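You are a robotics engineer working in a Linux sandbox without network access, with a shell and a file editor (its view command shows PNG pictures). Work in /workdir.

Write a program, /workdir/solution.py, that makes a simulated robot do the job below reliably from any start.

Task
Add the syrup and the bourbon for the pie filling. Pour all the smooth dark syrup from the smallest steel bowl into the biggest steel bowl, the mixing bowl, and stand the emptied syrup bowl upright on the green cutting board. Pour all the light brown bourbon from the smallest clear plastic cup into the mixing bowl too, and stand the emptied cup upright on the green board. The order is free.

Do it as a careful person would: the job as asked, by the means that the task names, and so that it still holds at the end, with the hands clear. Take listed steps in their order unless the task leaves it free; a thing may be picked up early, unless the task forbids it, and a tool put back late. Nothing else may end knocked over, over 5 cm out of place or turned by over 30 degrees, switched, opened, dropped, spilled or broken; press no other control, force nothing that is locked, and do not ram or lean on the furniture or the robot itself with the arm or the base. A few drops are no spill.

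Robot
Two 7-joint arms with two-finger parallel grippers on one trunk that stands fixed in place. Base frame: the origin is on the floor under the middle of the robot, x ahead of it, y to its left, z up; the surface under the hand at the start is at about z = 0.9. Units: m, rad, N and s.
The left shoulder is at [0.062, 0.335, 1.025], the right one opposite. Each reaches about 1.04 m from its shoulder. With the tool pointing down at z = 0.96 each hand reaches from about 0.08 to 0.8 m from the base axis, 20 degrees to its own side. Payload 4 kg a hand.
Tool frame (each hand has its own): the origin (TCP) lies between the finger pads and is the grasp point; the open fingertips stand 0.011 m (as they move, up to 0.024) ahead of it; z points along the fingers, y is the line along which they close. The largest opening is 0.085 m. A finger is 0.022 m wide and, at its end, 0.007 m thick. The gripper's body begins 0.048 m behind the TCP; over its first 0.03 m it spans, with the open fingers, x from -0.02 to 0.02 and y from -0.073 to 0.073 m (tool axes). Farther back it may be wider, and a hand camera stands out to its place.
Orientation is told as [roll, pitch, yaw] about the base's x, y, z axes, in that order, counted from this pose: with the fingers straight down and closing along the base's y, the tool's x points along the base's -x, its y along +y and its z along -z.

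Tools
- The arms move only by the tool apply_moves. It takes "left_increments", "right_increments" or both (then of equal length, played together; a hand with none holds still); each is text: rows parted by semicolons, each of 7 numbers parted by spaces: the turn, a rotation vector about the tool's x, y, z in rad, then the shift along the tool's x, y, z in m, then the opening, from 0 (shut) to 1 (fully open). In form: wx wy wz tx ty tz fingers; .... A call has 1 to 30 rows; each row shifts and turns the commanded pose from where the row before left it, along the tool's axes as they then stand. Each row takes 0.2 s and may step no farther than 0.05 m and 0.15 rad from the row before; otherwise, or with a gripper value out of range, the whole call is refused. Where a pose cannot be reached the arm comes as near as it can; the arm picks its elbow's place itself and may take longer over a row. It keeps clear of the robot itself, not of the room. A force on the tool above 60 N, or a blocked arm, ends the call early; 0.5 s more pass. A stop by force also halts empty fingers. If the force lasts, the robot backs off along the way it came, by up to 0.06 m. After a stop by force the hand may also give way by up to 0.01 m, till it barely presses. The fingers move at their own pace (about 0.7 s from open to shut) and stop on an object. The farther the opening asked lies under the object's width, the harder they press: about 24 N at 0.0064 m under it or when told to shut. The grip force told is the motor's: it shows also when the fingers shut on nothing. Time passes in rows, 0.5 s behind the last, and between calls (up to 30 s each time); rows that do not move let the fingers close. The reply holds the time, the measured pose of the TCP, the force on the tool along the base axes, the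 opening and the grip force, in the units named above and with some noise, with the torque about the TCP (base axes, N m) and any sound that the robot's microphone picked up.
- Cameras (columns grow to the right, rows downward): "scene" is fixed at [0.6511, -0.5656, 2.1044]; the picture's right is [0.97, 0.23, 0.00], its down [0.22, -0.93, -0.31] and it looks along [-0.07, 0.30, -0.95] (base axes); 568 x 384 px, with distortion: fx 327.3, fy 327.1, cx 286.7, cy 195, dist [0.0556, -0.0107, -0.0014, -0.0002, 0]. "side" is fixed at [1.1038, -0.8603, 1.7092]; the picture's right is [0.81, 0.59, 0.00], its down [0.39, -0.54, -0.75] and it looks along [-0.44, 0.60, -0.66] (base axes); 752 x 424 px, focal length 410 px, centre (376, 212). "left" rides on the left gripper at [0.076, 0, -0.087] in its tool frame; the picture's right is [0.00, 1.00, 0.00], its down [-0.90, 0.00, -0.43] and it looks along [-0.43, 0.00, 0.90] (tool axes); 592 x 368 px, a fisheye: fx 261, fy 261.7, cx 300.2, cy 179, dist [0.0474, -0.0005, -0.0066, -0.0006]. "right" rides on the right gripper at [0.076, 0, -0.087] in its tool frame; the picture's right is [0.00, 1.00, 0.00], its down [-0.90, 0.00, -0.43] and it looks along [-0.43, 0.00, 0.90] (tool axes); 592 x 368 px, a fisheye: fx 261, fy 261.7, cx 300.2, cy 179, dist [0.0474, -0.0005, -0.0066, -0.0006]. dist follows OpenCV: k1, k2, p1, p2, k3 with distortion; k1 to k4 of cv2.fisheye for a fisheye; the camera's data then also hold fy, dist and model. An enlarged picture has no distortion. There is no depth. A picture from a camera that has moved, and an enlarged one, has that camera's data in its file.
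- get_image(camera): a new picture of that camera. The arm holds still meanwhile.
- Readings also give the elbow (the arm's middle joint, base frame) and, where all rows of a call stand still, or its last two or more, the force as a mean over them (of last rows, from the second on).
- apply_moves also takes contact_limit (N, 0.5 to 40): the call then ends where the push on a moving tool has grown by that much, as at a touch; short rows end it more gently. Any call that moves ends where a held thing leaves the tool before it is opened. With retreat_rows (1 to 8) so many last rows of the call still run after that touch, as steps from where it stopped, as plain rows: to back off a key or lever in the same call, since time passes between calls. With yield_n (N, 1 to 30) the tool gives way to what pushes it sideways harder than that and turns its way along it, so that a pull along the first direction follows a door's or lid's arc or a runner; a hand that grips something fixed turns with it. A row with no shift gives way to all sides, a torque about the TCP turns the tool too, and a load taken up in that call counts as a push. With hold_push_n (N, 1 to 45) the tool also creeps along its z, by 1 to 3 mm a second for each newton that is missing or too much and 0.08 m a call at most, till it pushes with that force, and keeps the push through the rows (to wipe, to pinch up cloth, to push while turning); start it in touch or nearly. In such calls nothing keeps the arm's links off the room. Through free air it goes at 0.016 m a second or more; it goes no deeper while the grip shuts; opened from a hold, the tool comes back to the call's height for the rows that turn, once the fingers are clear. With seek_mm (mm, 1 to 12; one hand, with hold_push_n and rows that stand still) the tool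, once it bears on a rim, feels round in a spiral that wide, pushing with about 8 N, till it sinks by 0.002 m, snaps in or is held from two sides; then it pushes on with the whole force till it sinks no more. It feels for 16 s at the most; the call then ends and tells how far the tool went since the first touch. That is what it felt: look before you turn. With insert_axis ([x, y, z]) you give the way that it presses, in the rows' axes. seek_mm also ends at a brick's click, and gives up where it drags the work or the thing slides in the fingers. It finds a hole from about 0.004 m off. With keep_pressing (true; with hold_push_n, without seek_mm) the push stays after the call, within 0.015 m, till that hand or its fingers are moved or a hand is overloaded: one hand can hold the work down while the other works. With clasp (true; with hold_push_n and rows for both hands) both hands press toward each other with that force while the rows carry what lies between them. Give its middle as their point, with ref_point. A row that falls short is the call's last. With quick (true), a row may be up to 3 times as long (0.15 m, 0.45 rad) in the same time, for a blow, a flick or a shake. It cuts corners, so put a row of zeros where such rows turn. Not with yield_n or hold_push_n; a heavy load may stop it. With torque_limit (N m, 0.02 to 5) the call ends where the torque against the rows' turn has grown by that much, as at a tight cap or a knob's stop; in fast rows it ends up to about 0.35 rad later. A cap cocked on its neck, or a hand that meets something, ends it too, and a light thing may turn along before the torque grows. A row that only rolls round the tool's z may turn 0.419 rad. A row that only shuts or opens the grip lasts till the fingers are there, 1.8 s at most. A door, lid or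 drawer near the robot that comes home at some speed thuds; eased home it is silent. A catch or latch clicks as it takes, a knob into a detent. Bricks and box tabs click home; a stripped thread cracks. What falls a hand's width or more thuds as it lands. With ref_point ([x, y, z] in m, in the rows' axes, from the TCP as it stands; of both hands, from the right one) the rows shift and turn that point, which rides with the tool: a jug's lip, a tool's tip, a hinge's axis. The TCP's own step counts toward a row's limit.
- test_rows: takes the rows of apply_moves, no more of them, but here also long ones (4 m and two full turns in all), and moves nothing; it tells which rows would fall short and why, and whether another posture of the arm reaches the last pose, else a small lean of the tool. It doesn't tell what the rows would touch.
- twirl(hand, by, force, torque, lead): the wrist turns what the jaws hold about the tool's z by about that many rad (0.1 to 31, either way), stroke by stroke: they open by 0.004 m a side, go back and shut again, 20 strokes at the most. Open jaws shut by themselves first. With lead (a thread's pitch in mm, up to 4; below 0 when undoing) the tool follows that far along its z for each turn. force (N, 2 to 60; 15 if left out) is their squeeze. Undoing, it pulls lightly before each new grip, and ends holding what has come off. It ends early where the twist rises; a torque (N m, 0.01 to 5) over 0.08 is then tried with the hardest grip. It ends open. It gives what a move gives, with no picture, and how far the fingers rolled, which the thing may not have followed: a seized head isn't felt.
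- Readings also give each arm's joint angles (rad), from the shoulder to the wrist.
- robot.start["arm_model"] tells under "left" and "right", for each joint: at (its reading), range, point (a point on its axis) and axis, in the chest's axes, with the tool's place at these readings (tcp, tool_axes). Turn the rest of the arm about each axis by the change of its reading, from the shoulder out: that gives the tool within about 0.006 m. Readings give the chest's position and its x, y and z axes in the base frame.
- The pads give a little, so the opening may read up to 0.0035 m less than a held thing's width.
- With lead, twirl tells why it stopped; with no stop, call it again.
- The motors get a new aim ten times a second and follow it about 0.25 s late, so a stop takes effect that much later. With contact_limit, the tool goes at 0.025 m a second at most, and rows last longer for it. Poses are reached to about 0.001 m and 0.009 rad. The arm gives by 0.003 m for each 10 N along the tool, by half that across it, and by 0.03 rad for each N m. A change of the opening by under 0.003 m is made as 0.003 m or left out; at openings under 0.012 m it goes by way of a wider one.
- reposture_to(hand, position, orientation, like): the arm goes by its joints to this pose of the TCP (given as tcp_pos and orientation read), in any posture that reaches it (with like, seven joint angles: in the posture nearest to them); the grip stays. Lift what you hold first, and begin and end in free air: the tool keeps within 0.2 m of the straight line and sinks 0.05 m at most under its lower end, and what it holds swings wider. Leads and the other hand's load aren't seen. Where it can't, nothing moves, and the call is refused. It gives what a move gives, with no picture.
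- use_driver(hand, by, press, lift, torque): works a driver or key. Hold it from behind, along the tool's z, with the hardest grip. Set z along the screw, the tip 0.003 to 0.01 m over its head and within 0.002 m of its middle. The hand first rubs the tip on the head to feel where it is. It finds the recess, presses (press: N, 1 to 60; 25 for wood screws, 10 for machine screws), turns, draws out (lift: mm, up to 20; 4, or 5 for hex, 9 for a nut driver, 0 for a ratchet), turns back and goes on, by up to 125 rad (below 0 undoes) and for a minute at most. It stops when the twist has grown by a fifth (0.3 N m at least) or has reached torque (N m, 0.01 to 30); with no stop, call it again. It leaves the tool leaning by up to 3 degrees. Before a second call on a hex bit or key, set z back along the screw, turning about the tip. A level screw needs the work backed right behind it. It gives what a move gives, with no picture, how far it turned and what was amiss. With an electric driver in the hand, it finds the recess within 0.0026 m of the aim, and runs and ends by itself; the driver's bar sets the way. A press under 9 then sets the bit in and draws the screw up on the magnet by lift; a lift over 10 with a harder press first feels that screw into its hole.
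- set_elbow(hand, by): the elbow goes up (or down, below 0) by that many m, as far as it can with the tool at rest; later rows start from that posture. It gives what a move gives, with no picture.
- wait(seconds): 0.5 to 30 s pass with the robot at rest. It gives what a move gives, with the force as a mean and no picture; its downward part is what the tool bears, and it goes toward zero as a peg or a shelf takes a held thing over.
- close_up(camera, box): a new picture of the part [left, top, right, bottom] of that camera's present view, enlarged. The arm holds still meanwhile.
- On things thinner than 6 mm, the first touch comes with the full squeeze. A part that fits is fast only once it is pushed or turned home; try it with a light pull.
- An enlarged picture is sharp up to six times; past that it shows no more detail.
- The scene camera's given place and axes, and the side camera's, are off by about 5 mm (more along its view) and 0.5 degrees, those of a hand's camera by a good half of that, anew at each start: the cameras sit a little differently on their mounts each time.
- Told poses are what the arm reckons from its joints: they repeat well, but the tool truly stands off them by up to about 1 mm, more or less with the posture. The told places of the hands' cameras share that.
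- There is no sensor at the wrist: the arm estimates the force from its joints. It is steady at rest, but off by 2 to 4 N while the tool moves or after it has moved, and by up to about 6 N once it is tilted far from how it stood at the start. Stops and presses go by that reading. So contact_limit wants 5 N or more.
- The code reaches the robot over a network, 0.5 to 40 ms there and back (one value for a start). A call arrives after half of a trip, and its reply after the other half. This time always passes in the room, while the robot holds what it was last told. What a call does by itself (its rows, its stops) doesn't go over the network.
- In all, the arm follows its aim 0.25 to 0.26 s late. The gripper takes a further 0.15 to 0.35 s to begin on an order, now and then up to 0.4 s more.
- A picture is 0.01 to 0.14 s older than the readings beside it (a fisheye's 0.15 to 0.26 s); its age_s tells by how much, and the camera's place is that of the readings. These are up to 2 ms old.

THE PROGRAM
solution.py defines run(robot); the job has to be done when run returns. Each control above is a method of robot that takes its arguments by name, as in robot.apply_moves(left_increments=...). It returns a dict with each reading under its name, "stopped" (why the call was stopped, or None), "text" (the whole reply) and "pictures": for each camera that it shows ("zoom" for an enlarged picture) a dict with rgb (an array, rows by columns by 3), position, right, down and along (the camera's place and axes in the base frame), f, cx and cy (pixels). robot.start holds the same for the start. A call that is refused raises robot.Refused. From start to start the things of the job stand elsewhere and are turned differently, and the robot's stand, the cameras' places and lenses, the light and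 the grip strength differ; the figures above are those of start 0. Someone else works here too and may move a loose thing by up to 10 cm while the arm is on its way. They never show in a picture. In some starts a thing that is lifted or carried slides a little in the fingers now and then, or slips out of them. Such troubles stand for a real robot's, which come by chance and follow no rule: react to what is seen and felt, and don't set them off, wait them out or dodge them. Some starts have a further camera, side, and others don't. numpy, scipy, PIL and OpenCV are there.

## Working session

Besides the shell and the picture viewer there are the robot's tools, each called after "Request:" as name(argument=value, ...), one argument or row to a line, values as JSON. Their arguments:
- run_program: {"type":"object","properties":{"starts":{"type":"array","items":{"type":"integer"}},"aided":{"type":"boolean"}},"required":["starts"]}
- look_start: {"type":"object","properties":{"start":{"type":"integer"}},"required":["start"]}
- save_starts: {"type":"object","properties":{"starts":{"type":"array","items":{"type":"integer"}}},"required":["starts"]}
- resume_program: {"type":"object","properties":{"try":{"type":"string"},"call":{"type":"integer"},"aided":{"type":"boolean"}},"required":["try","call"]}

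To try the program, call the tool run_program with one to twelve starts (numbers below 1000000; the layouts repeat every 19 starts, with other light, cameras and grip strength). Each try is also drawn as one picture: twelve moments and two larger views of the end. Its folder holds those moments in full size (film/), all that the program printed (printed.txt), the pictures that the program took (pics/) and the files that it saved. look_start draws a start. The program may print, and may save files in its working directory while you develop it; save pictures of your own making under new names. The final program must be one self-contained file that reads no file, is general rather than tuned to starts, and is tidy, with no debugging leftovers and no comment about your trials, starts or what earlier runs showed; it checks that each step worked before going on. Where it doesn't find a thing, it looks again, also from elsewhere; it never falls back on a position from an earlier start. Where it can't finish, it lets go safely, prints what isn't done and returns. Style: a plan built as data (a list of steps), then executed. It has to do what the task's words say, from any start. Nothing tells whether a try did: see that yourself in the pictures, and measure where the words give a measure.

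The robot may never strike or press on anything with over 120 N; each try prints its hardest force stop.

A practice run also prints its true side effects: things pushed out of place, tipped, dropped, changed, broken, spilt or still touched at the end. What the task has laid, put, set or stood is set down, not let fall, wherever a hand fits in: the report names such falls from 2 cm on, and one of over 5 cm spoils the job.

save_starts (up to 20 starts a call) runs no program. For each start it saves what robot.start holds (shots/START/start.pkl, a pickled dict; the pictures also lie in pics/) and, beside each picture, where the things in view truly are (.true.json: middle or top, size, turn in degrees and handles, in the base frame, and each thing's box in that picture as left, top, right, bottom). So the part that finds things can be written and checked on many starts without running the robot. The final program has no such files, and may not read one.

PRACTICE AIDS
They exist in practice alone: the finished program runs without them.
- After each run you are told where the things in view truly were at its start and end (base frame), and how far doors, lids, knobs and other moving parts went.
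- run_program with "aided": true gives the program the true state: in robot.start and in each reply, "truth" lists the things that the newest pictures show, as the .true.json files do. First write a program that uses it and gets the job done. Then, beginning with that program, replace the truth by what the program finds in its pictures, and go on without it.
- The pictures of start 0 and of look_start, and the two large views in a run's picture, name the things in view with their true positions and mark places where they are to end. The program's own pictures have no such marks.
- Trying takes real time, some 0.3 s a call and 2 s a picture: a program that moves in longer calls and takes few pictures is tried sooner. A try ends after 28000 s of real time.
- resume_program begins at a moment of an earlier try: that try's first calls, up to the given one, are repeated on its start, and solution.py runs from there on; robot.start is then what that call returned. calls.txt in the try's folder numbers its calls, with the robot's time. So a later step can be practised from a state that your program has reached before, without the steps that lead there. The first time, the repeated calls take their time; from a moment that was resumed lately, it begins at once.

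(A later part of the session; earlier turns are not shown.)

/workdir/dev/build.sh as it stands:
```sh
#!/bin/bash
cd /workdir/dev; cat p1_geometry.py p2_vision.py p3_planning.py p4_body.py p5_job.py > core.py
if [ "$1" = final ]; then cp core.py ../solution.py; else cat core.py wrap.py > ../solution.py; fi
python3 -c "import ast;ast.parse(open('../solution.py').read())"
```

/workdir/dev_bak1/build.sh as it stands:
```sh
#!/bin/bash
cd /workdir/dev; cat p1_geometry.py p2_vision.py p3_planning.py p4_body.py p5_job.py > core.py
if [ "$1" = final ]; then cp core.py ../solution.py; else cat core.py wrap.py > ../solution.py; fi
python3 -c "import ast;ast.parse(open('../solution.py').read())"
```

```bash
cd /workdir/dev && cat p3_planning.py
```

```text
# ---------------------------------------------------------------- the arm's model

TOOL_LENGTH = 0.31          # from the wrist's bend to the TCP
EASY_REACH = 0.68           # from the shoulder to the wrist, with the elbow still well bent
TOOL_DOWN = np.diag([-1.0, 1.0, -1.0])


class Arm:
    """Kinematics for many joint vectors at once."""

    def __init__(self, start, hand):
        model, chest = start["arm_model"][hand], np.array(start["chest position"])
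        self.hand, self.at = hand, np.array(model["at"])
        self.low, self.high = np.array(model["range"]).T
        self.points = np.array(model["point"]) + chest
        self.axes = np.array(model["axis"]) / np.linalg.norm(model["axis"], axis=1)[:, None]
        self.spin = np.cross(np.eye(3), self.axes[:, None])
        self.shoulder = self.points[1]
        axes = Rotation.from_matrix(np.array(model["tool_axes"]).T).as_matrix()
        self.tool = pose(axes, np.array(model["tcp"]) + chest)
        self.full_reach = 0.98 * self.stretch(np.linspace(self.low, self.high, 100)).max()

    def chain(self, joints):
        """The tool's pose, and a point on each joint's axis and that axis."""
        rotation, offset = np.broadcast_to(np.eye(3), joints.shape[:-1] + (3, 3)), 0.0
        points, axes = [], []
        for i, spin in enumerate(self.spin):
            angle = (joints[..., i] - self.at[i])[..., None, None]
            points.append(rotation @ self.points[i] + offset)
            axes.append(rotation @ self.axes[i])
            rotation = rotation @ (np.eye(3) + np.sin(angle) * spin + (1 - np.cos(angle)) * spin @ spin)
            offset = points[-1] - rotation @ self.points[i]
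        return pose(rotation, offset) @ self.tool, np.stack(points, -2), np.stack(axes, -2)

    def approach(self, joints, goal, rounds, free=np.ones(7)):
        """Joints that reach the goal with the least change, as the arm itself picks them."""
        for done in range(rounds + 1):
            tool, points, axes = self.chain(joints)
            swing = turn_vector(goal[:, :3, :3] @ np.swapaxes(tool[:, :3, :3], 1, 2))
            error = np.c_[goal[:, :3, 3] - tool[:, :3, 3], 0.3 * swing]
            if done == rounds:
                return joints, np.linalg.norm(error, axis=1)
            rates = np.concatenate([np.cross(axes, tool[:, None, :3, 3] - points), 0.3 * axes], 2)
            rates *= free[:, None]
            square = np.swapaxes(rates, 1, 2) @ rates + 5e-5 * np.eye(6)
            step = (rates @ np.linalg.solve(square, error[..., None]))[..., 0]
            step *= 0.4 / np.maximum(np.abs(step).max(axis=1, keepdims=True), 0.4)
            joints = np.clip(joints + step, self.low, self.high)

    def follow(self, joints, paths):
        """The joints along each path, and by how much they miss it."""
        joints, states = np.broadcast_to(joints, (len(paths), 7)), []
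        for goal in np.swapaxes(paths, 0, 1):
            states.append(self.approach(joints, goal, 3))
            joints = states[-1][0]
        return [np.stack(part, axis=1) for part in zip(*states)]

    def posture(self, goals):
        """For each goal, joints with the elbow up, and by how much they miss it."""
        wrist = backed(goals, TOOL_LENGTH)[:, :3, 3] - self.shoulder
        seed = np.tile([0, 0.5, 0, 1.4, 0, 0.4, -0.7], (len(goals), 1))
        seed[:, 0] = np.arctan2(wrist[:, 1], wrist[:, 0]) * self.axes[0, 2]
        joints, _ = self.approach(seed, goals, 15, free=np.array([1, 1, 0.3, 1, 0.5, 1, 1]))
        return self.approach(joints, goals, 4)

    def stretch(self, joints):
        """The distance from the shoulder to the wrist."""
        return np.linalg.norm(self.chain(joints)[1][..., 5, :] - self.shoulder, axis=-1)

    def drawn_in(self, tools):
        """The poses, shifted level toward the shoulder as far as an easy reach needs."""
        wrist = backed(tools, TOOL_LENGTH)[..., :3, 3] - self.shoulder
        level = wrist * [1, 1, 0]
        allowed = np.sqrt(np.maximum(EASY_REACH ** 2 - wrist[..., 2:] ** 2, 0.01))
        excess = np.maximum(1 - allowed / np.linalg.norm(level, axis=-1, keepdims=True), 0)
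        return shifted(tools, -level * excess)

    def links(self, joints):
        """Middles of balls along the arm from the elbow to the wrist, and along the upper arm."""
        points = self.chain(joints)[1]
        shares = np.linspace(0, 1, 5)[:, None]
        return [points[..., a, None, :] * (1 - shares) + points[..., b, None, :] * shares
                for a, b in ((3, 5), (1, 3))]

    def heading_to(self, point):
        return np.arctan2(point[..., 1] - self.shoulder[1], point[..., 0] - self.shoulder[0])


def hand_balls(opening):
    """The hand as balls in the tool's axes: x, y, z and radius. The fingertips come first."""
    pad = 0.0425 * opening + 0.004
    knuckle = 0.034 + 0.02 * opening
    pairs = [(0, pad, 0.01, 0.011), (0, pad + 0.002, -0.012, 0.013), (0, pad + 0.008, -0.035, 0.018),
             (0, knuckle + 0.008, -0.04, 0.014), (0, knuckle, -0.06, 0.021), (0, 0.048, -0.085, 0.021),
             (0.055, 0.025, -0.153, 0.027)]
    middle = [(0, 0, -0.1, 0.04), (0, 0, -0.14, 0.042), (-0.038, 0, -0.102, 0.023),
              (0.08, 0, -0.098, 0.021), (0, 0, -0.19, 0.042), (0, 0, -0.25, 0.046)]
    return np.array([(x, side * y, z, r) for x, y, z, r in pairs for side in (-1, 1)] + middle)


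# ---------------------------------------------------------------- choosing a way

LINK_RADIUS = 0.055
UNFIT = 500.0               # a way that costs this much can't be taken
FULL_TILT = np.radians(112)
CARRY_Z = BOARD_Z + MIXING_BOWL.height + 0.035      # of a carried vessel's foot
HOVER_Z = 1.17
LOOK_BACK = 0.085           # how far from its grip the hand takes its closest look


class Obstacles:
    """What stands on the table, as a few heights, each with a map of distances to things so high."""

    CORNER, CELL, SHAPE = np.array([-0.3, -1.0]), 0.004, (420, 500)

    def __init__(self):
        self.masks, self.maps = {}, {}

    def cells(self, points):
        cells = np.rint((points[..., :2] - self.CORNER) / self.CELL).astype(int)
        return tuple(np.moveaxis(np.clip(cells, 0, np.array(self.SHAPE) - 1), -1, 0))

    @classmethod
    def grid(cls):
        return np.moveaxis(np.indices(cls.SHAPE), 0, -1) * cls.CELL + cls.CORNER

    def add_points(self, points, top):
        self.masks.setdefault(top, np.ones(self.SHAPE, np.uint8))[self.cells(points)] = 0
        self.maps.pop(top, None)

    def add_disc(self, middle, radius, top):
        grid = self.grid()
        self.add_points(grid[np.linalg.norm(grid - middle[:2], axis=-1) < radius], top)

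    def distance(self, points):
        """From each point to the nearest thing."""
        nearest = np.full(points.shape[:-1], 1.0)
        cells = self.cells(points)
        for top, mask in self.masks.items():
            if top not in self.maps:
                self.maps[top] = cv2.distanceTransform(mask, cv2.DIST_L2, 5) * self.CELL
            above = np.maximum(points[..., 2] - top, 0)
            nearest = np.minimum(nearest, np.hypot(self.maps[top][cells], above))
        return nearest


def shortfall(value, wanted, unit):
    return (np.maximum(wanted - value, 0) / unit) ** 2


@dataclass
class Way:
    """One choice of how to do a step: its cost, its poses and the joints at its two ends."""
    cost: float
    stops: list
    first_joints: np.ndarray
    last_joints: np.ndarray


class Planner:
    """Weighs ways for one arm among the obstacles and the other arm."""

    def __init__(self, arm, obstacles, other_arm):
        self.arm, self.obstacles, self.other_arm = arm, obstacles, other_arm

    def weigh(self, joints, paths, vessel, held=None, floor=TABLE_Z):
        """The cost of each path from these joints, and the joints at its end."""
        arm = self.arm
        states, miss = arm.follow(joints, paths)
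        balls = hand_balls(vessel.opening)
        hand = carried(paths, balls[:, :3])
        forearm = arm.links(states)[0]
        room = (self.obstacles.distance(hand) - balls[:, 3]).min(axis=(1, 2))
        if held is not None:
            load = carried(paths @ held, vessel.outline)
            room = np.minimum(room, self.obstacles.distance(load).min(axis=(1, 2)))
        room = np.minimum(room, (hand[..., 4:, 2] - balls[4:, 3] - floor).min(axis=(1, 2)) + 0.012)
        arm_room = np.minimum(self.obstacles.distance(forearm), forearm[..., 2] - TABLE_Z - 0.05)
        arm_room = arm_room.min(axis=(1, 2)) - LINK_RADIUS
        body = np.concatenate([hand[:, :, -6:], forearm], axis=2)[..., None, :]
        apart = np.linalg.norm(body - self.other_arm, axis=-1).min(axis=(1, 2, 3))
        joint_room = np.minimum(states - arm.low, arm.high - states).min(axis=1)
        spare_reach = arm.full_reach - arm.stretch(states).max(axis=1)
        cost = (shortfall(room, 0.035, 0.01) + shortfall(arm_room, 0.06, 0.02)
                + shortfall(apart, 0.2, 0.03) + shortfall(joint_room, 0.4, 0.15).sum(axis=1)
                + shortfall(spare_reach, 0.03, 0.008)
                + 0.1 * np.abs(np.diff(states, axis=1)).sum(axis=(1, 2)))
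        unfit = ((miss.max(axis=1) > 0.002) | (room < 0.003) | (arm_room < 0.01) | (apart < 0.13)
                 | (joint_room.min(axis=1) < 0.04) | (spare_reach < 0.004))
        return cost + UNFIT * unfit, states[:, -1]

    def allows(self, joints, stops, vessel, held=None):
        """Whether the way through these poses is still fit to be taken."""
        return self.weigh(joints, through(*stops)[None], vessel, held)[0][0] < UNFIT

    def raised(self, tools, height):
        rise = np.maximum(height, 0)[..., None] * Z
        return self.arm.drawn_in(shifted(tools, rise))

    def lift_stops(self, vessel, held, tools):
        """Clear of where the vessel stands, and at carrying height."""
        rise = CARRY_Z + vessel.height - (tools @ held)[..., 2, 3]
        return [shifted(tools, np.clip(rise, 0, 0.04)[..., None] * Z), self.raised(tools, rise)]

    def back_stops(self, tools):
        """Drawn back from a standing vessel far enough to see it whole, and hovering over it."""
        away = backed(tools, LOOK_BACK + 0.04)
        return [backed(tools, LOOK_BACK), self.raised(away, HOVER_Z - away[..., 2, 3])]

    def pick(self, vessel, grip, middle):
        """The best way in. Its stops: hovering, looking, gripping, lifted and at carrying height."""
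        headings = self.arm.heading_to(middle) + np.radians(np.arange(-80, 81, 8))
        yaws = headings - np.arctan2(grip.tool[1, 2], grip.tool[0, 2])
        grasps = pose(turn_about(Z, yaws), middle) @ grip.tool
        held = np.linalg.inv(grip.tool)
        stops = [*self.back_stops(grasps)[::-1], grasps, *self.lift_stops(vessel, held, grasps)]
        first, miss = self.arm.posture(stops[0])
        floor = middle[2] - vessel.height
        going, joints = self.weigh(first, through(*stops[:3], steps=4), vessel, floor=floor)
        lifting, last = self.weigh(joints, through(*stops[2:], steps=4), vessel, held, floor)
        cost = (going + lifting) / 2 + UNFIT * (miss > 0.002) + grip.cost
        cost += UNFIT * (np.maximum(going, lifting) >= UNFIT) + 0.5 * (headings - headings.mean()) ** 2
        best = cost.argmin()
        return Way(cost[best], [stop[best] for stop in stops], first[best], last[best])

    @staticmethod
    def pouring(vessel, held, mixing, lip, way, tilts):
        """Tool poses that tilt the vessel toward the bearing way, its lip over the mixing bowl."""
        lip, way = np.asarray(lip)[..., None], np.asarray(way)[..., None]
        tipping = turn_about(Z, way) @ turn_about(Y, tilts)
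        frames = pose(tipping @ turn_about(Z, -lip), -vessel.rim * tipping[..., 0])
        tools = frames @ np.linalg.inv(held)
        balls = hand_balls(vessel.opening)[:-2]
        lowest = np.minimum((carried(tools, balls[:, :3])[..., 2] - balls[:, 3]).min(axis=-1),
                            carried(frames, vessel.outline)[..., 2].min(axis=-1))
        margin = np.interp(tilts, [0, 0.6], [0.035, 0.022])
        target = mixing - 0.015 * turn_about(Z, way)[..., 0]
        return shifted(tools, target + (margin - lowest)[..., None] * Z)

    def pour(self, vessel, grip, held, joints, tool, mixing):
        """The best way to pour. Its stops: the pose over the mixing bowl, the lip and the bearing."""
        lips, ways = np.array(list(product(grip.lips, np.radians(np.arange(0, 360, 12))))).T
        tilting = self.pouring(vessel, held, mixing, lips, ways, np.linspace(0, FULL_TILT, 13))
        reach = np.linalg.norm(backed(tilting, TOOL_LENGTH)[..., :3, 3] - self.arm.shoulder, axis=-1)
        fit = np.argsort(reach.max(axis=1))[:max(10, np.sum(reach.max(axis=1) < 0.73))]
        lips, ways, tilting = lips[fit], ways[fit], tilting[fit]
        paths = np.concatenate([through(tool, tilting[:, 0], steps=14), tilting], axis=1)
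        cost, _ = self.weigh(joints, paths, vessel, held)
        best = cost.argmin()
        back = np.concatenate([paths[best], tilting[best, ::-1]])
        last = self.arm.follow(joints, back[None])[0][0, -1]
        return Way(cost[best], [tilting[best, 0], lips[best], ways[best]], joints, last)

    def stand(self, vessel, held, joints, tool, spots):
        """The best way to one of the spots. Its stops: at carrying height, nearly down and down."""
        forward = np.linalg.inv(held)[:3, 2]
        spot, aside = np.array(list(product(range(len(spots)), np.arange(-105, 106, 15)))).T
        x, y, room = spots[spot].T
        middles = np.c_[x, y, np.full(len(x), BOARD_Z + vessel.height)]
        yaws = self.arm.heading_to(middles) + np.radians(aside) - np.arctan2(forward[1], forward[0])
        downs = pose(turn_about(Z, yaws), middles) @ np.linalg.inv(held)
        stops = [*self.lift_stops(vessel, held, downs)[::-1], downs]
        paths = np.concatenate([through(tool, stops[0], steps=12), through(*stops, steps=3)], axis=1)
        going, landed = self.weigh(joints, paths, vessel, held, BOARD_Z)
        leaving, last = self.weigh(landed, through(downs, *self.back_stops(downs), steps=3), vessel,
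                                   floor=BOARD_Z)
        cost = (going + leaving) / 2 + UNFIT * (np.maximum(going, leaving) >= UNFIT)
        cost += shortfall(room, 0.035, 0.01)
        best = cost.argmin()
        return Way(cost[best], [stop[best] for stop in stops], joints, last[best])
```

```bash
cd /workdir/dev && cat p4_body.py
```

```text
# ---------------------------------------------------------------- the robot's hands and cameras

class Body:
    """Moves the hands to poses in the base frame, and takes pictures."""

    def __init__(self, robot):
        self.robot, self.state = robot, robot.start
        self.arms = {hand: Arm(robot.start, hand) for hand in HANDS}
        self.opening = dict.fromkeys(HANDS, 1.0)
        self.cameras = dict(robot.start["pictures"])
        self.mounts = {hand: np.linalg.inv(self.tool(hand)) @ self.camera_pose(self.cameras[hand])
                       for hand in HANDS}
        self.camera_error = {}
        self.loads = {}         # hand: a ball round what it holds, in the tool's axes

    @staticmethod
    def camera_pose(picture):
        return pose(np.c_[picture["right"], picture["down"], picture["along"]], picture["position"])

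    def tool(self, hand):
        angles = Rotation.from_euler("xyz", self.state[f"{hand}_orientation"])
        return pose(angles.as_matrix() @ TOOL_DOWN, self.state[f"{hand}_tcp_pos"])

    def joints(self, hand):
        return np.array(self.state[f"{hand}_joint angles"])

    def width(self, hand):
        return self.state[f"{hand}_grip_width"]

    def play(self, hand, path, **options):
        """Goes through the poses, a row each. Returns why it stopped early, or None."""
        for first in range(0, len(path), 30):
            part = np.concatenate([self.tool(hand)[None], path[first:first + 30]])
            steps = np.linalg.inv(part[:-1]) @ part[1:]
            rows = np.c_[turn_vector(steps[:, :3, :3]), steps[:, :3, 3],
                         np.full(len(steps), self.opening[hand])]
            text = ";".join(" ".join(f"{value:.6f}" for value in row) for row in rows)
            self.state = self.robot.apply_moves(**{f"{hand}_increments": text}, **options)
            if self.state["stopped"]:
                return self.state["stopped"]
            distance, angle = gap_between(self.tool(hand), part[-1])
            if distance > 0.012 or angle > 0.08:
                return "the arm fell short"
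        return None

    def move(self, hand, goal, speed=0.18, **options):
        """Goes straight to the goal, easing in and out. Returns why it stopped early, or None."""
        distance, angle = gap_between(self.tool(hand), goal)
        rows = int(np.ceil(np.pi / 2 * max(distance, 0.35 * angle) / (0.2 * speed))) + 1
        return self.play(hand, blend(self.tool(hand), goal, eased(rows)), **options)

    def set_fingers(self, hand, opening):
        self.opening[hand] = opening
        self.play(hand, self.tool(hand)[None])
        self.rest(0.5)

    def rest(self, seconds):
        self.state = self.robot.wait(seconds=seconds)

    def reposture(self, hand, joints):
        goal = self.arms[hand].chain(joints)[0]
        angles = Rotation.from_matrix(goal[:3, :3] @ TOOL_DOWN).as_euler("xyz")
        try:
            self.state = self.robot.reposture_to(hand=hand, position=goal[:3, 3].tolist(),
                                                 orientation=angles.tolist(), like=joints.tolist())
        except self.robot.Refused as refusal:
            raise Trouble(f"the {hand} arm can't change its posture: {refusal}") from None
        if self.state["stopped"]:
            raise Trouble(f"the {hand} arm was stopped: {self.state['stopped']}")

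    def park(self, hand):
        """Takes the arm out to its own side, clear of the other arm and of the cameras' view."""
        arm = self.arms[hand]
        outward = np.radians(65) * np.sign(arm.shoulder[1]) * arm.axes[0, 2]
        joints = np.array([outward, 0.05, 0, 1.35, 0, 1.3, -0.7])
        if np.abs(self.joints(hand) - joints).max() < 0.2:
            return
        tool = self.tool(hand)
        if tool[2, 3] < HOVER_Z - 0.02:
            stopped = self.move(hand, arm.drawn_in(shifted(tool, (HOVER_Z - tool[2, 3]) * Z)))
            if self.tool(hand)[2, 3] < HOVER_Z - 0.05:
                raise Trouble(f"the {hand} hand can't rise: {stopped}")
        self.reposture(hand, joints)

    def balls(self, hand, whole_arm):
        """The hand as balls in the base frame; with whole_arm, its arm and its load too."""
        balls = hand_balls(self.width(hand) / 0.085)
        if not whole_arm:
            return np.c_[carried(self.tool(hand), balls[:, :3]), balls[:, 3]]
        balls = np.vstack([balls, self.loads.get(hand, balls[0])])
        links = np.vstack(self.arms[hand].links(self.joints(hand)))
        return np.vstack([np.c_[carried(self.tool(hand), balls[:, :3]), balls[:, 3] + 0.02],
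                          np.c_[links, np.full(len(links), LINK_RADIUS + 0.04)]])

    def prepared(self, camera, picture):
        """The picture with its camera's known error taken out and the robot masked off."""
        picture = dict(picture, position=picture["position"] - self.camera_error.get(camera, 0.0))
        balls = (self.balls(camera, whole_arm=False) if camera in HANDS
                 else np.vstack([self.balls(hand, whole_arm=True) for hand in HANDS]))
        return dict(picture, open=open_view(picture, balls))

    def picture(self, camera):
        return self.prepared(camera, self.robot.get_image(camera=camera)["pictures"][camera])

    def close_up(self, camera, points):
        """An enlarged picture of these points, or the whole view where they are out of sight."""
        view = dict(self.cameras[camera])
        if camera in HANDS:
            right, down, along, position = (self.tool(camera) @ self.mounts[camera])[:3].T
            view.update(right=right, down=down, along=along, position=position)
        points = points + self.camera_error.get(camera, 0.0)
        pixels, size = project(view, points), view["rgb"].shape[1::-1]
        low, high = np.clip(pixels.min(axis=0), 0, size), np.clip(pixels.max(axis=0), 0, size)
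        if (high - low).min() < 12:
            return self.picture(camera)
        reply = self.robot.close_up(camera=camera, box=[int(edge) for edge in (*low, *high)])
        return self.prepared(camera, reply["pictures"]["zoom"])


# ---------------------------------------------------------------- what is where

SURE_RIM = 0.58             # the least roundness that tells a rim from other round things
LIKELY_RIM = 0.47           # the least roundness of a rim that is where it is expected
MOVED_AT_MOST = 0.11        # by someone else
BOARD_MARGIN = 0.03         # kept free between a vessel's foot and the board's edge


class Kitchen:
    """What the cameras have shown of the table."""

    def __init__(self, body):
        self.body = body
        self.fixed_cameras = [camera for camera in ("scene", "side") if camera in body.cameras]
        self.rims = {}          # vessel: the middle of its rim, while it stands
        self.others = []        # middle and radius of the other bowls and cups
        self.corners = None     # of the board
        self.covered = None     # the cells of the board's plan that something lies on
        self.slim = self.bulky = np.zeros((0, 3))

    def rim_height(self, vessel, middle):
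        on_board = vessel is MIXING_BOWL or self.corners is not None and inside(self.corners, middle)
        return (BOARD_Z if on_board else TABLE_Z) + vessel.height

    def is_on_board(self, vessel):
        return bool(inside(self.corners, self.rims[vessel], vessel.wall[-1][0] + BOARD_MARGIN / 2))

    def measure(self, camera, vessel, guess, span):
        """Score, middle and brown share of the standing vessel, from a close picture round a guess."""
        frame = pose(position=[*guess[:2], self.rim_height(vessel, guess)])
        picture = self.body.close_up(camera, carried(frame, circle(vessel.radius + span + 0.005, 0, 16)))
        score, frame = rim_near(picture, vessel, frame, span)
        return score, frame[:3, 3], brown_share(picture, vessel, frame)

    def track(self, vessel, cameras, span, least=LIKELY_RIM):
        """Sees the vessel anew near its last place. Returns its shift and its brown share."""
        before = self.rims[vessel]
        for camera in cameras:
            score, middle, brown = self.measure(camera, vessel, before, span)
            if score > least:
                self.rims[vessel] = middle
                return middle - before, brown
        raise Trouble(f"the {vessel.name} is no longer where it was")

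    def views(self):
        """Pictures of the table: from the fixed cameras, then from the hands held over it."""
        for camera in self.fixed_cameras:
            yield camera, self.body.picture(camera)
        for hand, aside in product(HANDS, np.radians([-35, 10])):
            arm = self.body.arms[hand]
            heading = turn_about(Z, aside * np.sign(arm.shoulder[1]))
            goal = pose(heading, arm.shoulder) @ tool_dipping(np.radians(45), [0.5, 0, 0.25])
            self.body.park(HANDS[hand == "left"])
            self.body.reposture(hand, arm.posture(goal[None])[0][0])
            yield hand, self.body.picture(hand)

    def candidates(self, picture, vessel):
        """Places in a wide picture that may be the vessel's, the likeliest first."""
        plan = table_plan(picture, TABLE_Z + vessel.height + 0.007)
        places = [middle for _, middle in plan.rings(vessel.rim - 0.001, 0.3)]
        if vessel is MIXING_BOWL:
            return places[:2]
        taken = [(middle[:2], thing.radius) for thing, middle in self.rims.items() if thing is not vessel]
        taken += [thing for thing in round_things(picture) if thing[1] > vessel.radius + 0.006]
        return [place for place in places
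                if all(np.linalg.norm(place[:2] - middle) > radius for middle, radius in taken)][:4]

    def find(self, vessel, full=False):
        """Seeks the standing vessel everywhere; with full, brown liquid in it speaks for it."""
        self.rims.pop(vessel, None)
        for camera, wide in self.views():
            found = []
            for place in self.candidates(wide, vessel):
                score, middle, brown = self.measure(camera, vessel, place, 0.025)
                if score > SURE_RIM:
                    found.append((score + full * min(brown, 0.2), middle, brown))
                    if brown > 0.2 or not full:
                        break
            if found:
                _, self.rims[vessel], brown = max(found, key=lambda rim: rim[0])
                return brown
        raise Trouble(f"the {vessel.name} is not to be seen standing anywhere")

    def align_fixed_cameras(self):
        """Takes the fixed cameras' errors out, by where they and a hand's camera see the mixing bowl."""
        guess = self.rims[MIXING_BOWL]
        hand = min(HANDS, key=lambda hand: np.linalg.norm(self.body.tool(hand)[:2, 3] - guess[:2]))
        score, near, _ = self.measure(hand, MIXING_BOWL, guess, 0.035)
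        if score < LIKELY_RIM:
            return
        self.rims[MIXING_BOWL] = near
        for camera in self.fixed_cameras:
            score, far, _ = self.measure(camera, MIXING_BOWL, near, 0.04)
            if score > LIKELY_RIM:
                self.body.camera_error[camera] = self.body.camera_error.get(camera, 0.0) + far - near

    def note_others(self):
        """Adds the other bowls and cups that the scene camera now shows to the known ones."""
        known = [(middle[:2], vessel.radius) for vessel, middle in self.rims.items()]
        self.others += [(middle, radius) for middle, radius in round_things(self.body.picture("scene"))
                        if all(np.linalg.norm(middle - other) > size for other, size in known)
                        and all(np.linalg.norm(middle - other) > 0.02 for other, _ in self.others)]

    def find_board(self):
        for camera, wide in self.views():
            corners = board_corners(table_plan(wide, BOARD_Z))
            if corners is not None:
                self.corners, self.covered = corners, None
                return self.scan_board(camera)
        raise Trouble("the green board is not to be seen")

    def scan_board(self, camera="scene"):
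        """Sees what lies on the board. What the robot hides stays as it was last seen, else taken."""
        middle = self.corners.mean(axis=0)
        picture = self.body.close_up(camera, middle + 1.03 * (self.corners - middle))
        plan = Plan(picture, pose(position=middle), np.abs(self.corners - middle).max(axis=0)[:2], 0.00125)
        board = inside(self.corners, plan.points, 0.012)
        for vessel, rim in self.rims.items():
            board &= ~hidden_by(picture, plan, vessel, rim)
        before = board if self.covered is None else self.covered
        self.covered = np.where(plan.seen, board_clutter(plan, board & plan.seen), before & board)
        whole = cv2.morphologyEx(self.covered.astype(np.uint8), cv2.MORPH_CLOSE, disc(0.012, plan.cell))
        self.slim, self.bulky = plan.points[whole > 0], plan.points[opened(whole, 0.023, plan.cell)]

    def obstacles(self, without):
        obstacles = Obstacles()
        obstacles.add_points(self.slim, BOARD_Z + 0.035)
        obstacles.add_points(self.bulky, BOARD_Z + 0.075)
        for vessel, middle in self.rims.items():
            if vessel is not without:
                obstacles.add_disc(middle, vessel.radius, middle[2] + 0.002)
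        for middle, radius in self.others:
            obstacles.add_disc(middle, radius + 0.005, TABLE_Z + 0.078)
        return obstacles

    def spots(self, vessel):
        """Rows of x, y and spare room for the roomiest places on the board."""
        grid = Obstacles.grid()
        edge = cv2.distanceTransform(inside(self.corners, grid).astype(np.uint8), cv2.DIST_L2, 5)
        to_edge = edge * Obstacles.CELL - BOARD_MARGIN - vessel.wall[-1][0]
        to_things = self.obstacles(vessel).distance(np.dstack([grid, np.zeros(Obstacles.SHAPE)]))
        room = np.where(to_edge > 0, np.minimum(to_things - vessel.radius, to_edge + 0.02), 0)
        spots, left = [], room.copy()
        while len(spots) < 24 and left.max() > 0.005:
            cell = np.unravel_index(left.argmax(), left.shape)
            spots.append([*grid[cell], room[cell]])
            left[np.linalg.norm(grid - grid[cell], axis=-1) < 0.022] = 0
        if not spots:
            raise Trouble(f"there is no room for the {vessel.name} on the board")
        return np.array(spots)
```

```bash
cd /workdir/dev && cat p5_job.py; cat wrap.py; cat t_plan.py
```

```text
# ---------------------------------------------------------------- the steps

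FULL_SHARE = 0.27           # more brown than this in a standing vessel is more than a last film
MOST_TROUBLES = 6           # with one vessel, before it is given up


@dataclass
class Hold:
    hand: str
    vessel: Vessel
    grip: Grip
    held: np.ndarray        # the vessel's frame in the tool's axes
    origin: np.ndarray      # the vessel's frame where it was taken up


class Cook:
    """Carries out the steps of the plan, and keeps the facts that they have brought about."""

    def __init__(self, robot):
        self.body = Body(robot)
        self.kitchen = Kitchen(self.body)
        self.facts = defaultdict(set)
        self.hold = None
        self.grips_tried = Counter()

    def planner(self, hand, vessel):
        other = HANDS[hand == "left"]
        links = np.vstack(self.body.arms[other].links(self.body.joints(other)))
        return Planner(self.body.arms[hand], self.kitchen.obstacles(vessel), links)

    def move(self, hand, goal, **options):
        stopped = self.body.move(hand, goal, **options)
        if stopped:
            raise Trouble(f"the {hand} hand didn't get there: {stopped}")

    def clear_view(self):
        for hand in HANDS:
            self.body.park(hand)

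    def track_mixing_bowl(self):
        """Returns how far it has moved since it was last seen."""
        cameras = [*self.kitchen.fixed_cameras, *HANDS]
        return np.linalg.norm(self.kitchen.track(MIXING_BOWL, cameras, MOVED_AT_MOST)[0])

    # -- holding

    def in_fingers(self):
        return self.hold is not None and self.body.width(self.hold.hand) > self.hold.vessel.held_width[0]

    def check_hold(self):
        """Makes sure of the held vessel, and notes a slide in the fingers. Returns its brown share."""
        hold, vessel = self.hold, self.hold.vessel
        if not self.in_fingers():
            raise Trouble(f"the {vessel.name} has slipped out of the fingers")
        tool = self.body.tool(hold.hand)
        view = carried(tool @ hold.held, circle(vessel.radius + 0.02, 0, 16))
        picture = self.body.close_up(hold.hand, view)
        score, seat = seat_in_fingers(picture, vessel, tool, hold.held)
        shift, swing = gap_between(np.linalg.inv(hold.held), np.linalg.inv(seat))
        if score > SURE_RIM and (shift > 0.012 or swing > 0.21):
            hold.held = seat
        return brown_share(picture, vessel, tool @ seat)

    def lift(self):
        """Takes the held vessel gently up to carrying height."""
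        hand, vessel = self.hold.hand, self.hold.vessel
        for stop in self.planner(hand, vessel).lift_stops(vessel, self.hold.held, self.body.tool(hand)):
            self.move(hand, stop, speed=0.04)

    def set_down(self, frame):
        """Lowers the held vessel into this frame until it is felt to stand, and lets go."""
        hold, body = self.hold, self.body
        hand, vessel = hold.hand, hold.vessel
        down = frame @ np.linalg.inv(hold.held)
        near, _ = self.planner(hand, vessel).lift_stops(vessel, hold.held, down)
        self.move(hand, near, speed=0.08)
        self.check_hold()
        down = frame @ np.linalg.inv(hold.held)
        self.move(hand, shifted(down, 0.025 * Z), speed=0.05)
        for limit in (5, 8):
            body.move(hand, shifted(down, -0.01 * Z), speed=0.02, contact_limit=limit)
            height = body.tool(hand)[2, 3] - down[2, 3]
            if height < 0.007:
                break
        if height > 0.016:
            raise Trouble(f"the {vessel.name} met something before it was down")
        self.kitchen.rims[vessel] = frame[:3, 3]
        self.let_go()

    def let_go(self):
        """Opens the fingers and, near the table, draws them back the way they came."""
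        hand, vessel = self.hold.hand, self.hold.vessel
        self.body.set_fingers(hand, vessel.opening)
        self.hold = None
        self.body.loads.clear()
        self.facts[vessel].discard("held")
        self.draw_back(hand)

    def draw_back(self, hand):
        tool = self.body.tool(hand)
        if tool[2, 3] < BOARD_Z + MIXING_BOWL.height:
            self.move(hand, backed(tool, LOOK_BACK), speed=0.08)

    def recover(self, put_back):
        """After trouble: the held vessel at carrying height or put back, else the hands clear."""
        self.body.rest(1)
        if self.in_fingers():
            hand, vessel, origin = self.hold.hand, self.hold.vessel, self.hold.origin
            self.lift()
            if not put_back:
                return
            down = origin @ np.linalg.inv(self.hold.held)
            self.move(hand, self.planner(hand, vessel).lift_stops(vessel, self.hold.held, down)[1], speed=0.1)
            self.set_down(origin)
        elif self.hold:
            print(f"The {self.hold.vessel.name} fell from the fingers; some of its liquid may be spilt.")
            self.let_go()
        else:
            for hand in HANDS:
                self.draw_back(hand)
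        self.clear_view()

    # -- the plan's actions

    def look_round(self, vessel):
        self.kitchen.find(vessel)
        self.kitchen.align_fixed_cameras()
        self.clear_view()
        self.kitchen.find_board()
        self.facts[vessel].add("found")

    def survey(self, vessel):
        """Sees anew where the vessel and all that may be in the way stand. Returns its brown share."""
        kitchen = self.kitchen
        self.clear_view()
        kitchen.find(MIXING_BOWL)
        brown = kitchen.find(vessel, full="emptied" not in self.facts[vessel])
        self.clear_view()
        kitchen.scan_board()
        kitchen.others = []
        kitchen.note_others()
        return brown

    def choose_grip(self, vessel):
        """The hand, grip and way to the vessel that serve best for picking, pouring and standing."""
        middle, mixing = self.kitchen.rims[vessel], self.kitchen.rims[MIXING_BOWL]
        planners = {hand: self.planner(hand, vessel) for hand in HANDS}
        picks = [(planners[hand].pick(vessel, grip, middle), hand, grip)
                 for hand, grip in product(HANDS, vessel.grips)]
        spots, best, least = self.kitchen.spots(vessel), None, np.inf
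        for pick, hand, grip in sorted(picks, key=lambda choice: choice[0].cost):
            if pick.cost >= min(least, UNFIT):
                break
            held = np.linalg.inv(grip.tool)
            pour = planners[hand].pour(vessel, grip, held, pick.last_joints, pick.stops[-1], mixing)
            stand = planners[hand].stand(vessel, held, pour.last_joints, pour.stops[0], spots)
            cost = pick.cost + pour.cost + stand.cost + 3 * self.grips_tried[hand, grip]
            if cost < least:
                best, least = (hand, grip, pick), cost
        if best is None:
            raise Trouble(f"the {vessel.name} is out of reach")
        self.grips_tried[best[:2]] += 1
        return best

    def approach(self, hand, vessel, way):
        """Brings the open fingers round the vessel, aiming anew at each stop. Returns the grasp."""
        body, kitchen = self.body, self.kitchen
        body.reposture(hand, way.first_joints)
        body.set_fingers(hand, vessel.opening)
        kitchen.note_others()
        stops = np.array(way.stops[1:4])
        for span in (0.035, 0.02):
            stops = shifted(stops, kitchen.track(vessel, [hand], span)[0])
            if not self.planner(hand, vessel).allows(body.joints(hand), [body.tool(hand), *stops], vessel):
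                raise Trouble(f"the way to the {vessel.name} is no longer free")
            self.move(hand, stops[0], speed=0.15)
        self.move(hand, stops[1], contact_limit=8)
        if np.linalg.norm(kitchen.track(vessel, [hand], 0.02)[0]) > 0.012:
            raise Trouble(f"the {vessel.name} has moved")
        return stops[1]

    def pick_up(self, vessel):
        body, facts = self.body, self.facts[vessel]
        self.survey(vessel)
        if "emptied" in facts and self.kitchen.is_on_board(vessel):
            facts.add("stood")
            return
        hand, grip, way = self.choose_grip(vessel)
        origin = self.approach(hand, vessel, way) @ np.linalg.inv(grip.tool)
        body.set_fingers(hand, vessel.squeeze)
        least, most = vessel.held_width
        if not least < body.width(hand) < most:
            body.set_fingers(hand, vessel.opening)
            raise Trouble(f"the fingers didn't close on the {vessel.name}")
        self.hold = Hold(hand, vessel, grip, np.linalg.inv(body.tool(hand)) @ origin, origin)
        body.loads[hand] = [*self.hold.held[:3, 3], vessel.radius + 0.01]
        del self.kitchen.rims[vessel]
        facts.add("held")
        self.lift()
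        self.check_hold()

    def carry_over(self, vessel):
        """Holds the vessel over the mixing bowl. Returns the tool's poses for any tilts."""
        hold, body = self.hold, self.body
        self.track_mixing_bowl()
        for _ in range(4):
            held, mixing = hold.held, self.kitchen.rims[MIXING_BOWL]
            way = self.planner(hold.hand, vessel).pour(vessel, hold.grip, held, body.joints(hold.hand),
                                                       body.tool(hold.hand), mixing)
            if way.cost >= UNFIT:
                raise Awkward(f"the {vessel.name} can't be tilted over the mixing bowl from here")
            over, lip, bearing = way.stops
            self.move(hold.hand, over, speed=0.12)
            self.check_hold()
            if self.track_mixing_bowl() < 0.015 and hold.held is held:
                return lambda tilts: Planner.pouring(vessel, held, mixing, lip, bearing, tilts)
        raise Trouble(f"the {vessel.name} doesn't come to rest over the mixing bowl")

    def pour(self, vessel):
        hold, body = self.hold, self.body
        tilted = self.carry_over(vessel)
        stopped = body.play(hold.hand, tilted(FULL_TILT * eased(50)))
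        if not stopped:
            for _ in range(4):
                body.rest(4)
                if self.check_hold() < 0.05:
                    break
            self.facts[vessel].add("emptied")
        if self.in_fingers():
            tilt = min(lean_of(body.tool(hold.hand) @ hold.held), FULL_TILT)
            stopped = body.play(hold.hand, tilted(tilt * (1 - eased(28)))) or stopped
        if stopped:
            raise Awkward(f"the tilting was stopped: {stopped}")
        self.check_hold()

    def stand(self, vessel):
        hold, body, kitchen = self.hold, self.body, self.kitchen
        hand, way = hold.hand, None
        for _ in range(5):
            self.track_mixing_bowl()
            kitchen.scan_board()
            planner = self.planner(hand, vessel)
            if way and planner.allows(body.joints(hand), way.stops, vessel, hold.held):
                self.set_down(frame)
                return self.confirm(vessel, kitchen.track(vessel, [hand], 0.025)[1])
            way = planner.stand(vessel, hold.held, body.joints(hand), body.tool(hand), kitchen.spots(vessel))
            if way.cost >= UNFIT:
                break
            frame = way.stops[-1] @ hold.held
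            self.move(hand, way.stops[0], speed=0.15)
        raise Awkward(f"no free place on the board is in reach for the {vessel.name}")

    def confirm(self, vessel, brown):
        """Notes the just seen vessel as stood, if it is on the board and empty."""
        if brown > FULL_SHARE:
            self.facts[vessel].discard("emptied")
            raise Trouble(f"the {vessel.name} is not empty")
        if not self.kitchen.is_on_board(vessel):
            raise Trouble(f"the {vessel.name} is not on the board")
        self.facts[vessel].add("stood")

    def inspect(self, vessel):
        """With the hands clear, sees that the vessel still stands as it should."""
        self.facts[vessel].discard("stood")
        self.clear_view()
        self.confirm(vessel, self.kitchen.track(vessel, self.kitchen.fixed_cameras, 0.025)[1])
        self.facts[vessel].add("inspected")


# ---------------------------------------------------------------- the plan

@dataclass
class Step:
    words: str
    action: Callable
    vessel: Vessel
    unless: set             # the step is open until one of these facts holds for its vessel


PLAN = [
    Step("find the mixing bowl and the board", Cook.look_round, MIXING_BOWL, {"found"}),
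    Step("pick up the syrup bowl", Cook.pick_up, SYRUP_BOWL, {"held", "stood"}),
    Step("pour the syrup into the mixing bowl", Cook.pour, SYRUP_BOWL, {"emptied"}),
    Step("stand the syrup bowl on the board", Cook.stand, SYRUP_BOWL, {"stood"}),
    Step("pick up the bourbon cup", Cook.pick_up, BOURBON_CUP, {"held", "stood"}),
    Step("pour the bourbon into the mixing bowl", Cook.pour, BOURBON_CUP, {"emptied"}),
    Step("stand the bourbon cup on the board", Cook.stand, BOURBON_CUP, {"stood"}),
    Step("see the empty syrup bowl on the board", Cook.inspect, SYRUP_BOWL, {"inspected"}),
    Step("see the empty bourbon cup on the board", Cook.inspect, BOURBON_CUP, {"inspected"}),
]


def run(robot):
    cook, troubles = Cook(robot), Counter()

    def open_steps():
        return [step for step in PLAN if not step.unless & cook.facts[step.vessel]]

    while troubles[MIXING_BOWL] < MOST_TROUBLES:
        step = next((step for step in open_steps() if troubles[step.vessel] < MOST_TROUBLES), None)
        if step is None or cook.hold and cook.hold.vessel is not step.vessel:
            break
        try:
            step.action(cook, step.vessel)
            continue
        except (Trouble, robot.Refused) as trouble:
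            print(f"Trouble in the step '{step.words}': {trouble}.")
            troubles[step.vessel] += 1
            put_back = isinstance(trouble, Awkward) or troubles[step.vessel] == MOST_TROUBLES
        for _ in range(3):
            try:
                cook.recover(put_back)
                break
            except (Trouble, robot.Refused) as trouble:
                print(f"Trouble in getting clear: {trouble}.")
    print("\n".join(f"Not done: {step.words}." for step in open_steps()) or "The job is done.")


# ======== practice logging (not part of the program)
import sys as _sys, time as _time, pickle as _pickle
_N = {"syrup bowl": "syrup bowl", "bourbon cup": "portion cup", "mixing bowl": "mixing bowl"}
_log = open("log.txt", "w", buffering=1)
_S = {"truth": {}, "pic": 0, "t": 0, "n": 0}
def L(*a): print("%6.1f" % _S["t"], *a, file=_log)
def mm(v): return np.round(np.asarray(v) * 1e3, 1).tolist()
class _Proxy:
    def __init__(s, r):
        s._r = r; s.start = r.start; s.Refused = r.Refused; s._take(r.start)
    def _take(s, rep):
        _S["t"] = rep.get("t", _S["t"])
        for t in rep.get("truth", []):
            old = _S["truth"].get(t["name"])
            if old and "centre" in t and t["name"] != "egg yolk" and t["name"] != _S.get("holding") and np.linalg.norm(np.subtract(t["centre"], old["centre"])) > 0.0025:
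                L("  TRUTH moved", t["name"], old["centre"], "->", t["centre"], t.get("tilt"))
            _S["truth"][t["name"]] = t
    def __getattr__(s, n):
        def call(**k):
            _S["n"] += 1
            t0 = _time.time()
            try: rep = getattr(s._r, n)(**k); c = _S.setdefault("times", {}).setdefault(n, [0, 0]); c[0] += 1; c[1] = round(c[1] + _time.time() - t0, 1)
            except s.Refused as e:
                L("  REFUSED", n, e); raise
            s._take(rep)
            extra = [(a, b) for a, b in rep.items() if a not in ("text", "truth", "pictures", "stopped", "taken", "t") and not a.startswith(("left_", "right_", "chest")) and "allow a turn" not in a and n != "close_up"]
            extra = [e for e in extra if not e[0].startswith("stopped")]
            if rep.get("stopped") or extra: L("  call", _S["n"], n, str(rep.get("stopped")).replace("the force on the tool changed by as much as was asked; the commanded pose now lies on the row's line, as far along as the tool got", "touch")[:200], str(extra)[:250])
            for p in rep.get("pictures", {}).values(): p["n"] = _S["n"]
            return rep
        return call
def _true(v):
    t = _S["truth"].get(_N[v.name]); return t
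def _wrap(obj, name, after):
    f = getattr(obj, name)
    def g(*a, **k):
        r = f(*a, **k); after(r, *a, **k); return r
    setattr(obj, name, g)
def _save(kind, **k):
    k["picture"] = dict(k["picture"], rgb=cv2.imencode(".png", k["picture"]["rgb"])[1])
    _pickle.dump(k, open("d_%03d_%s.pkl" % (_S["n"], kind), "wb"))
def _measure(r, self, camera, vessel, guess, span):
    t = _true(vessel); e = mm(r[1][:2] - t["centre"][:2]) if t else np.round(r[1], 3)
    L("measure", _S["n"], camera, vessel.name, "score %.2f" % r[0], "err", e, "brown %.2f" % brown_share(r[2], vessel, pose(position=r[1])))
    _save("measure", picture=r[2], camera=camera, vessel=vessel.name, guess=guess, span=span, true=t, found=r[1])
_wrap(Kitchen, "measure", _measure)
_ris = rim_in_space
def rim_in_space(picture, vessel, frame, *a, **k):
    s, f = _ris(picture, vessel, frame, *a, **k); t = _true(vessel); h = _S["cook"].hold
    c = lambda F: F[:3, 3] - F[:3, 2] * (vessel.height - 0.001) / 2
    b = _S["cook"].body
    L("held", _S["n"], vessel.name, "score %.2f" % s, "w", b.width(h.hand) if h else None, "lean exp %.0f est %.0f" % (np.degrees(lean_of(frame)), np.degrees(lean_of(f))),
      *(("true", t["tilt"], "exp-true", mm(c(frame) - t["centre"]), "est-true", mm(c(f) - t["centre"])) if t else ("est-exp", mm(c(f) - c(frame)))), "brown %.2f" % brown_share(picture, vessel, f))
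    _save("held", picture=picture, vessel=vessel.name, frame=frame, found=f, true=t, tool=b.tool(h.hand) if h else None)
    return s, f
def _way(kind):
    def after(r, self, vessel, *a, **k):
        if _sys._getframe(2).f_code.co_name != "choose_grip": L("way", kind, "cost %.1f" % r.cost, "q", np.round(r.last_joints, 2).tolist(), *(np.round(np.degrees(r.stops[1:])) if kind == "pour" else [np.round(r.stops[2][:3, 3], 3), np.round(r.stops[2][:3, 2], 2)]))
    return after
_wrap(Planner, "pour", _way("pour")); _wrap(Planner, "stand", _way("stand"))
_wrap(Cook, "choose_grip", lambda r, self, v: L("grip", v.name, r[0], v.grips.index(r[1]), "cost %.1f" % r[2].cost, np.round(r[2].stops[2][:3, 2], 2), np.round(r[2].first_joints, 2).tolist()))
_wrap(Cook, "__init__", lambda r, self, robot: _S.update(cook=self))
def _clutter(r, self):
    _pickle.dump(dict(corners=self.corners, slim=self.slim[::3], bulky=self.bulky[::3], rims={v.name: m for v, m in self.rims.items()}, others=self.others, err=self.body.camera_error, n=_S["n"]), open("d_%03d_board.pkl" % _S["n"], "wb"))
_wrap(Kitchen, "survey_board", _clutter)
_cu = Body.close_up
def _close_up(self, camera, points):
    p = _cu(self, camera, points)
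    if _sys._getframe(1).f_code.co_name == "survey_board": _save("boardpic", picture=p)
    return p
Body.close_up = _close_up
def _fingers(r, self, hand, opening):
    L("fingers", _S["n"], hand, opening, "w", self.width(hand), "force", self.state[hand + "_grip_force"], "tcp", self.state[hand + "_tcp_pos"], [(n, t["centre"], t["tilt"]) for n, t in _S["truth"].items() if n in ("syrup bowl", "portion cup") and np.linalg.norm(self.tool(hand)[:3, 3] - t["centre"]) < 0.12])
    near = [n for n, t in _S["truth"].items() if n in ("syrup bowl", "portion cup") and np.linalg.norm(self.tool(hand)[:3, 3] - t["centre"]) < 0.1]
    _S["holding"] = near[0] if opening < 0.2 + 0.6 * (near == ["portion cup"]) and near else None
_wrap(Body, "set_fingers", _fingers)
_run = run
def run(robot):
    t0 = _time.time()
    try: _run(_Proxy(robot))
    finally: L("end; real %.0f s, cpu %.0f s" % (_time.time() - t0, _time.process_time()), _S["times"])
import pickle,json,sys,time,types
from core import *
import core
def world(s):
    st=pickle.load(open(f'../shots/{s}/start.pkl','rb')); T={}
    import glob
    for f in glob.glob(f'../shots/{s}/pics/*.true.json'):
        d=json.load(open(f)); d=d if isinstance(d,list) else d['things']
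        for t in d: T[t['name']]=t
    c=Cook(types.SimpleNamespace(start=st)); k=c.kitchen; c.body.state=dict(st)
    for h in HANDS:
        a=c.body.arms[h]; c.body.state[h+'_joint angles']=[np.radians(65)*np.sign(a.shoulder[1])*a.axes[0,2],0.05,0,1.35,0,1.3,-0.7]
    m=np.array(T['mixing bowl']['centre'][:2]); k.rims[MIXING_BOWL]=np.r_[m,1.022]
    k.others=[(m+o,r) for o,r in (((-.117,.218),.088),((-.005,.443),.076),((-.087,.602),.084),((.035,.25),.06),((.138,.311),.06))]
    b=m+[-.058,-.166]; R=turn_about(Z,np.radians(2))
    k.corners=np.array([[-.235,-.305,0],[.235,-.305,0],[.235,.305,0],[-.235,.305,0]])@R.T+np.r_[b,BOARD_Z]
    def box(c,hx,hy): return np.array([(c[0]+x,c[1]+y,0) for x in np.arange(-hx,hx,.003) for y in np.arange(-hy,hy,.003)])
    k.slim=np.vstack([box(m+[-.046,-.285],.155,.017),box(m+[-.053,-.40],.13,.025)]); k.bulky=box(m+[.03,-.29],.085,.04)
    return c,T
if __name__=='__main__':
  for s in map(int,sys.argv[1:]):
    c,T=world(s); k=c.kitchen; o=[]
    k.rims[BOURBON_CUP]=np.r_[T['portion cup']['centre'][:2],.945]; k.rims[SYRUP_BOWL]=np.r_[T['syrup bowl']['centre'][:2],.948]
    for v in (SYRUP_BOWL,BOURBON_CUP):
        t=time.time(); hand,grip,pick=c.choose_grip(v); t=time.time()-t
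        P=c.planner(hand,v); held=np.linalg.inv(grip.tool)
        pour=P.pour(v,grip,held,pick.last_joints,pick.stops[-1],k.rims[MIXING_BOWL]); sp=k.spots(v)
        stand=P.stand(v,held,pour.last_joints,pour.stops[0],sp); f=(stand.stops[-1]@held)[:3,3]; k.rims[v]=f
        room=sp[np.linalg.norm(sp[:,:2]-f[:2],axis=1).argmin(),2]
        o.append('%s%d pick %.1f pour %.1f stand %.1f at %s room %.0f (%.0fs)'%(hand[0],v.grips.index(grip),pick.cost,pour.cost,stand.cost,(f[:2]-k.rims[MIXING_BOWL][:2]).round(2),room*1e3,t))
    print(s,' | '.join(o),flush=True)
```

```bash
cd /workdir/dev && cat t_p3.py && ./build.sh && time python3 t_p3.py; ls ../shots/3/pics; ls ../runs
```

```text
from t_plan import *
c,T=world(3); k=c.kitchen; v=BOURBON_CUP
k.rims[BOURBON_CUP]=np.r_[T['portion cup']['centre'][:2],.945]; k.rims[SYRUP_BOWL]=np.r_[k.rims[MIXING_BOWL][:2]+[-.18,-.16],.962]
for hand in HANDS:
    P=c.planner(hand,v)
    for g in v.grips:
        w=P.pick(v,g,k.rims[v]); held=np.linalg.inv(g.tool)
        po=P.pour(v,g,held,w.last_joints,w.stops[-1],k.rims[MIXING_BOWL])
        f=w.stops[2][:3,2]; q=P.arm.follow(w.first_joints,through(*w.stops,steps=4)[None])[0][0]
        b=hand_balls(1); hb=carried(through(*w.stops,steps=4),b[:,:3]); room=P.obstacles.distance(hb)-b[:,3]
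        print(hand,v.grips.index(g),'pick %.1f pour %.1f'%(w.cost,po.cost),'heading %.0f'%np.degrees(np.arctan2(f[1],f[0])),'stretch %.3f'%P.arm.stretch(q).max(),'room %.3f'%room.min(),np.unravel_index(room.argmin(),room.shape),'jr %.2f'%np.minimum(q-P.arm.low,P.arm.high-q).min(),w.last_joints.round(1))
left 0 pick 1018.7 pour 2.8 heading 26 stretch 0.688 room -0.009 (np.int64(7), np.int64(8)) jr 0.71 [ 0.8  0.8  0.5  0.8  0.3  1.1 -1.1]
left 1 pick 1025.2 pour 2.9 heading -78 stretch 0.697 room -0.015 (np.int64(6), np.int64(9)) jr 0.59 [-0.2  1.  -0.8  0.8 -0.3  1.1  1.2]
left 2 pick 761.2 pour 10.2 heading 18 stretch 0.698 room -0.000 (np.int64(7), np.int64(16)) jr 0.63 [ 0.6  0.7  0.3  0.8  0.3  1.2 -0.9]
left 3 pick 1025.6 pour 2.9 heading -78 stretch 0.683 room -0.014 (np.int64(5), np.int64(7)) jr 0.70 [-0.2  1.1 -1.   0.8 -0.2  1.1  1.3]
left 4 pick 6.7 pour 552.2 heading -22 stretch 0.702 room 0.009 (np.int64(7), np.int64(16)) jr 0.57 [ 0.3  0.7 -0.1  0.8  0.1  1.2 -0. ]
left 5 pick 1031.3 pour 2.9 heading -78 stretch 0.680 room -0.014 (np.int64(6), np.int64(7)) jr 0.71 [-0.3  1.2 -1.1  0.7 -0.2  1.   1.4]
right 0 pick 1017.1 pour 3.2 heading 67 stretch 0.689 room -0.006 (np.int64(7), np.int64(6)) jr 0.67 [ 0.1  0.9 -0.5  0.8 -0.2  1.   0.9]
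right 1 pick 1011.8 pour 3.1 heading 75 stretch 0.689 room 0.002 (np.int64(7), np.int64(4)) jr 0.65 [-0.   1.  -0.7  0.8 -0.3  1.   1.1]
right 2 pick 760.4 pour 3.4 heading 19 stretch 0.680 room -0.000 (np.int64(7), np.int64(16)) jr 0.75 [ 0.5  0.7  0.   0.8  0.1  1.  -0.2]
right 3 pick 767.6 pour 2.9 heading 75 stretch 0.680 room 0.004 (np.int64(7), np.int64(4)) jr 0.72 [-0.1  1.1 -0.8  0.8 -0.3  0.9  1.3]
right 4 pick 775.3 pour 3.5 heading 27 stretch 0.727 room 0.005 (np.int64(7), np.int64(8)) jr 0.27 [ 0.4  0.7 -0.1  0.8  0.1  1.2 -0. ]
right 5 pick 1030.6 pour 3.0 heading 83 stretch 0.700 room 0.012 (np.int64(7), np.int64(6)) jr 0.55 [-0.2  1.2 -1.1  0.8 -0.3  1.   1.4]
000_left.json
000_left.png
000_left.true.json
000_right.json
000_right.png
000_right.true.json
000_scene.json
000_scene.png
000_scene.true.json
000_side.json
000_side.png
000_side.true.json
002_start0
003_start0
004_start0
005_start0
006_start0
007_start1
007_start11
007_start12
007_start16
007_start4
007_start7
008_start11
009_start11
010_start10
010_start13
010_start14
010_start15
010_start17
010_start18
010_start2
010_start3
010_start5
010_start6
010_start8
010_start9
011_start15
012_start14
013_start15
014_start15
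015_start15
016_start8
017_start6
real	0m2.647s
user	0m2.440s
sys	0m0.175s
```

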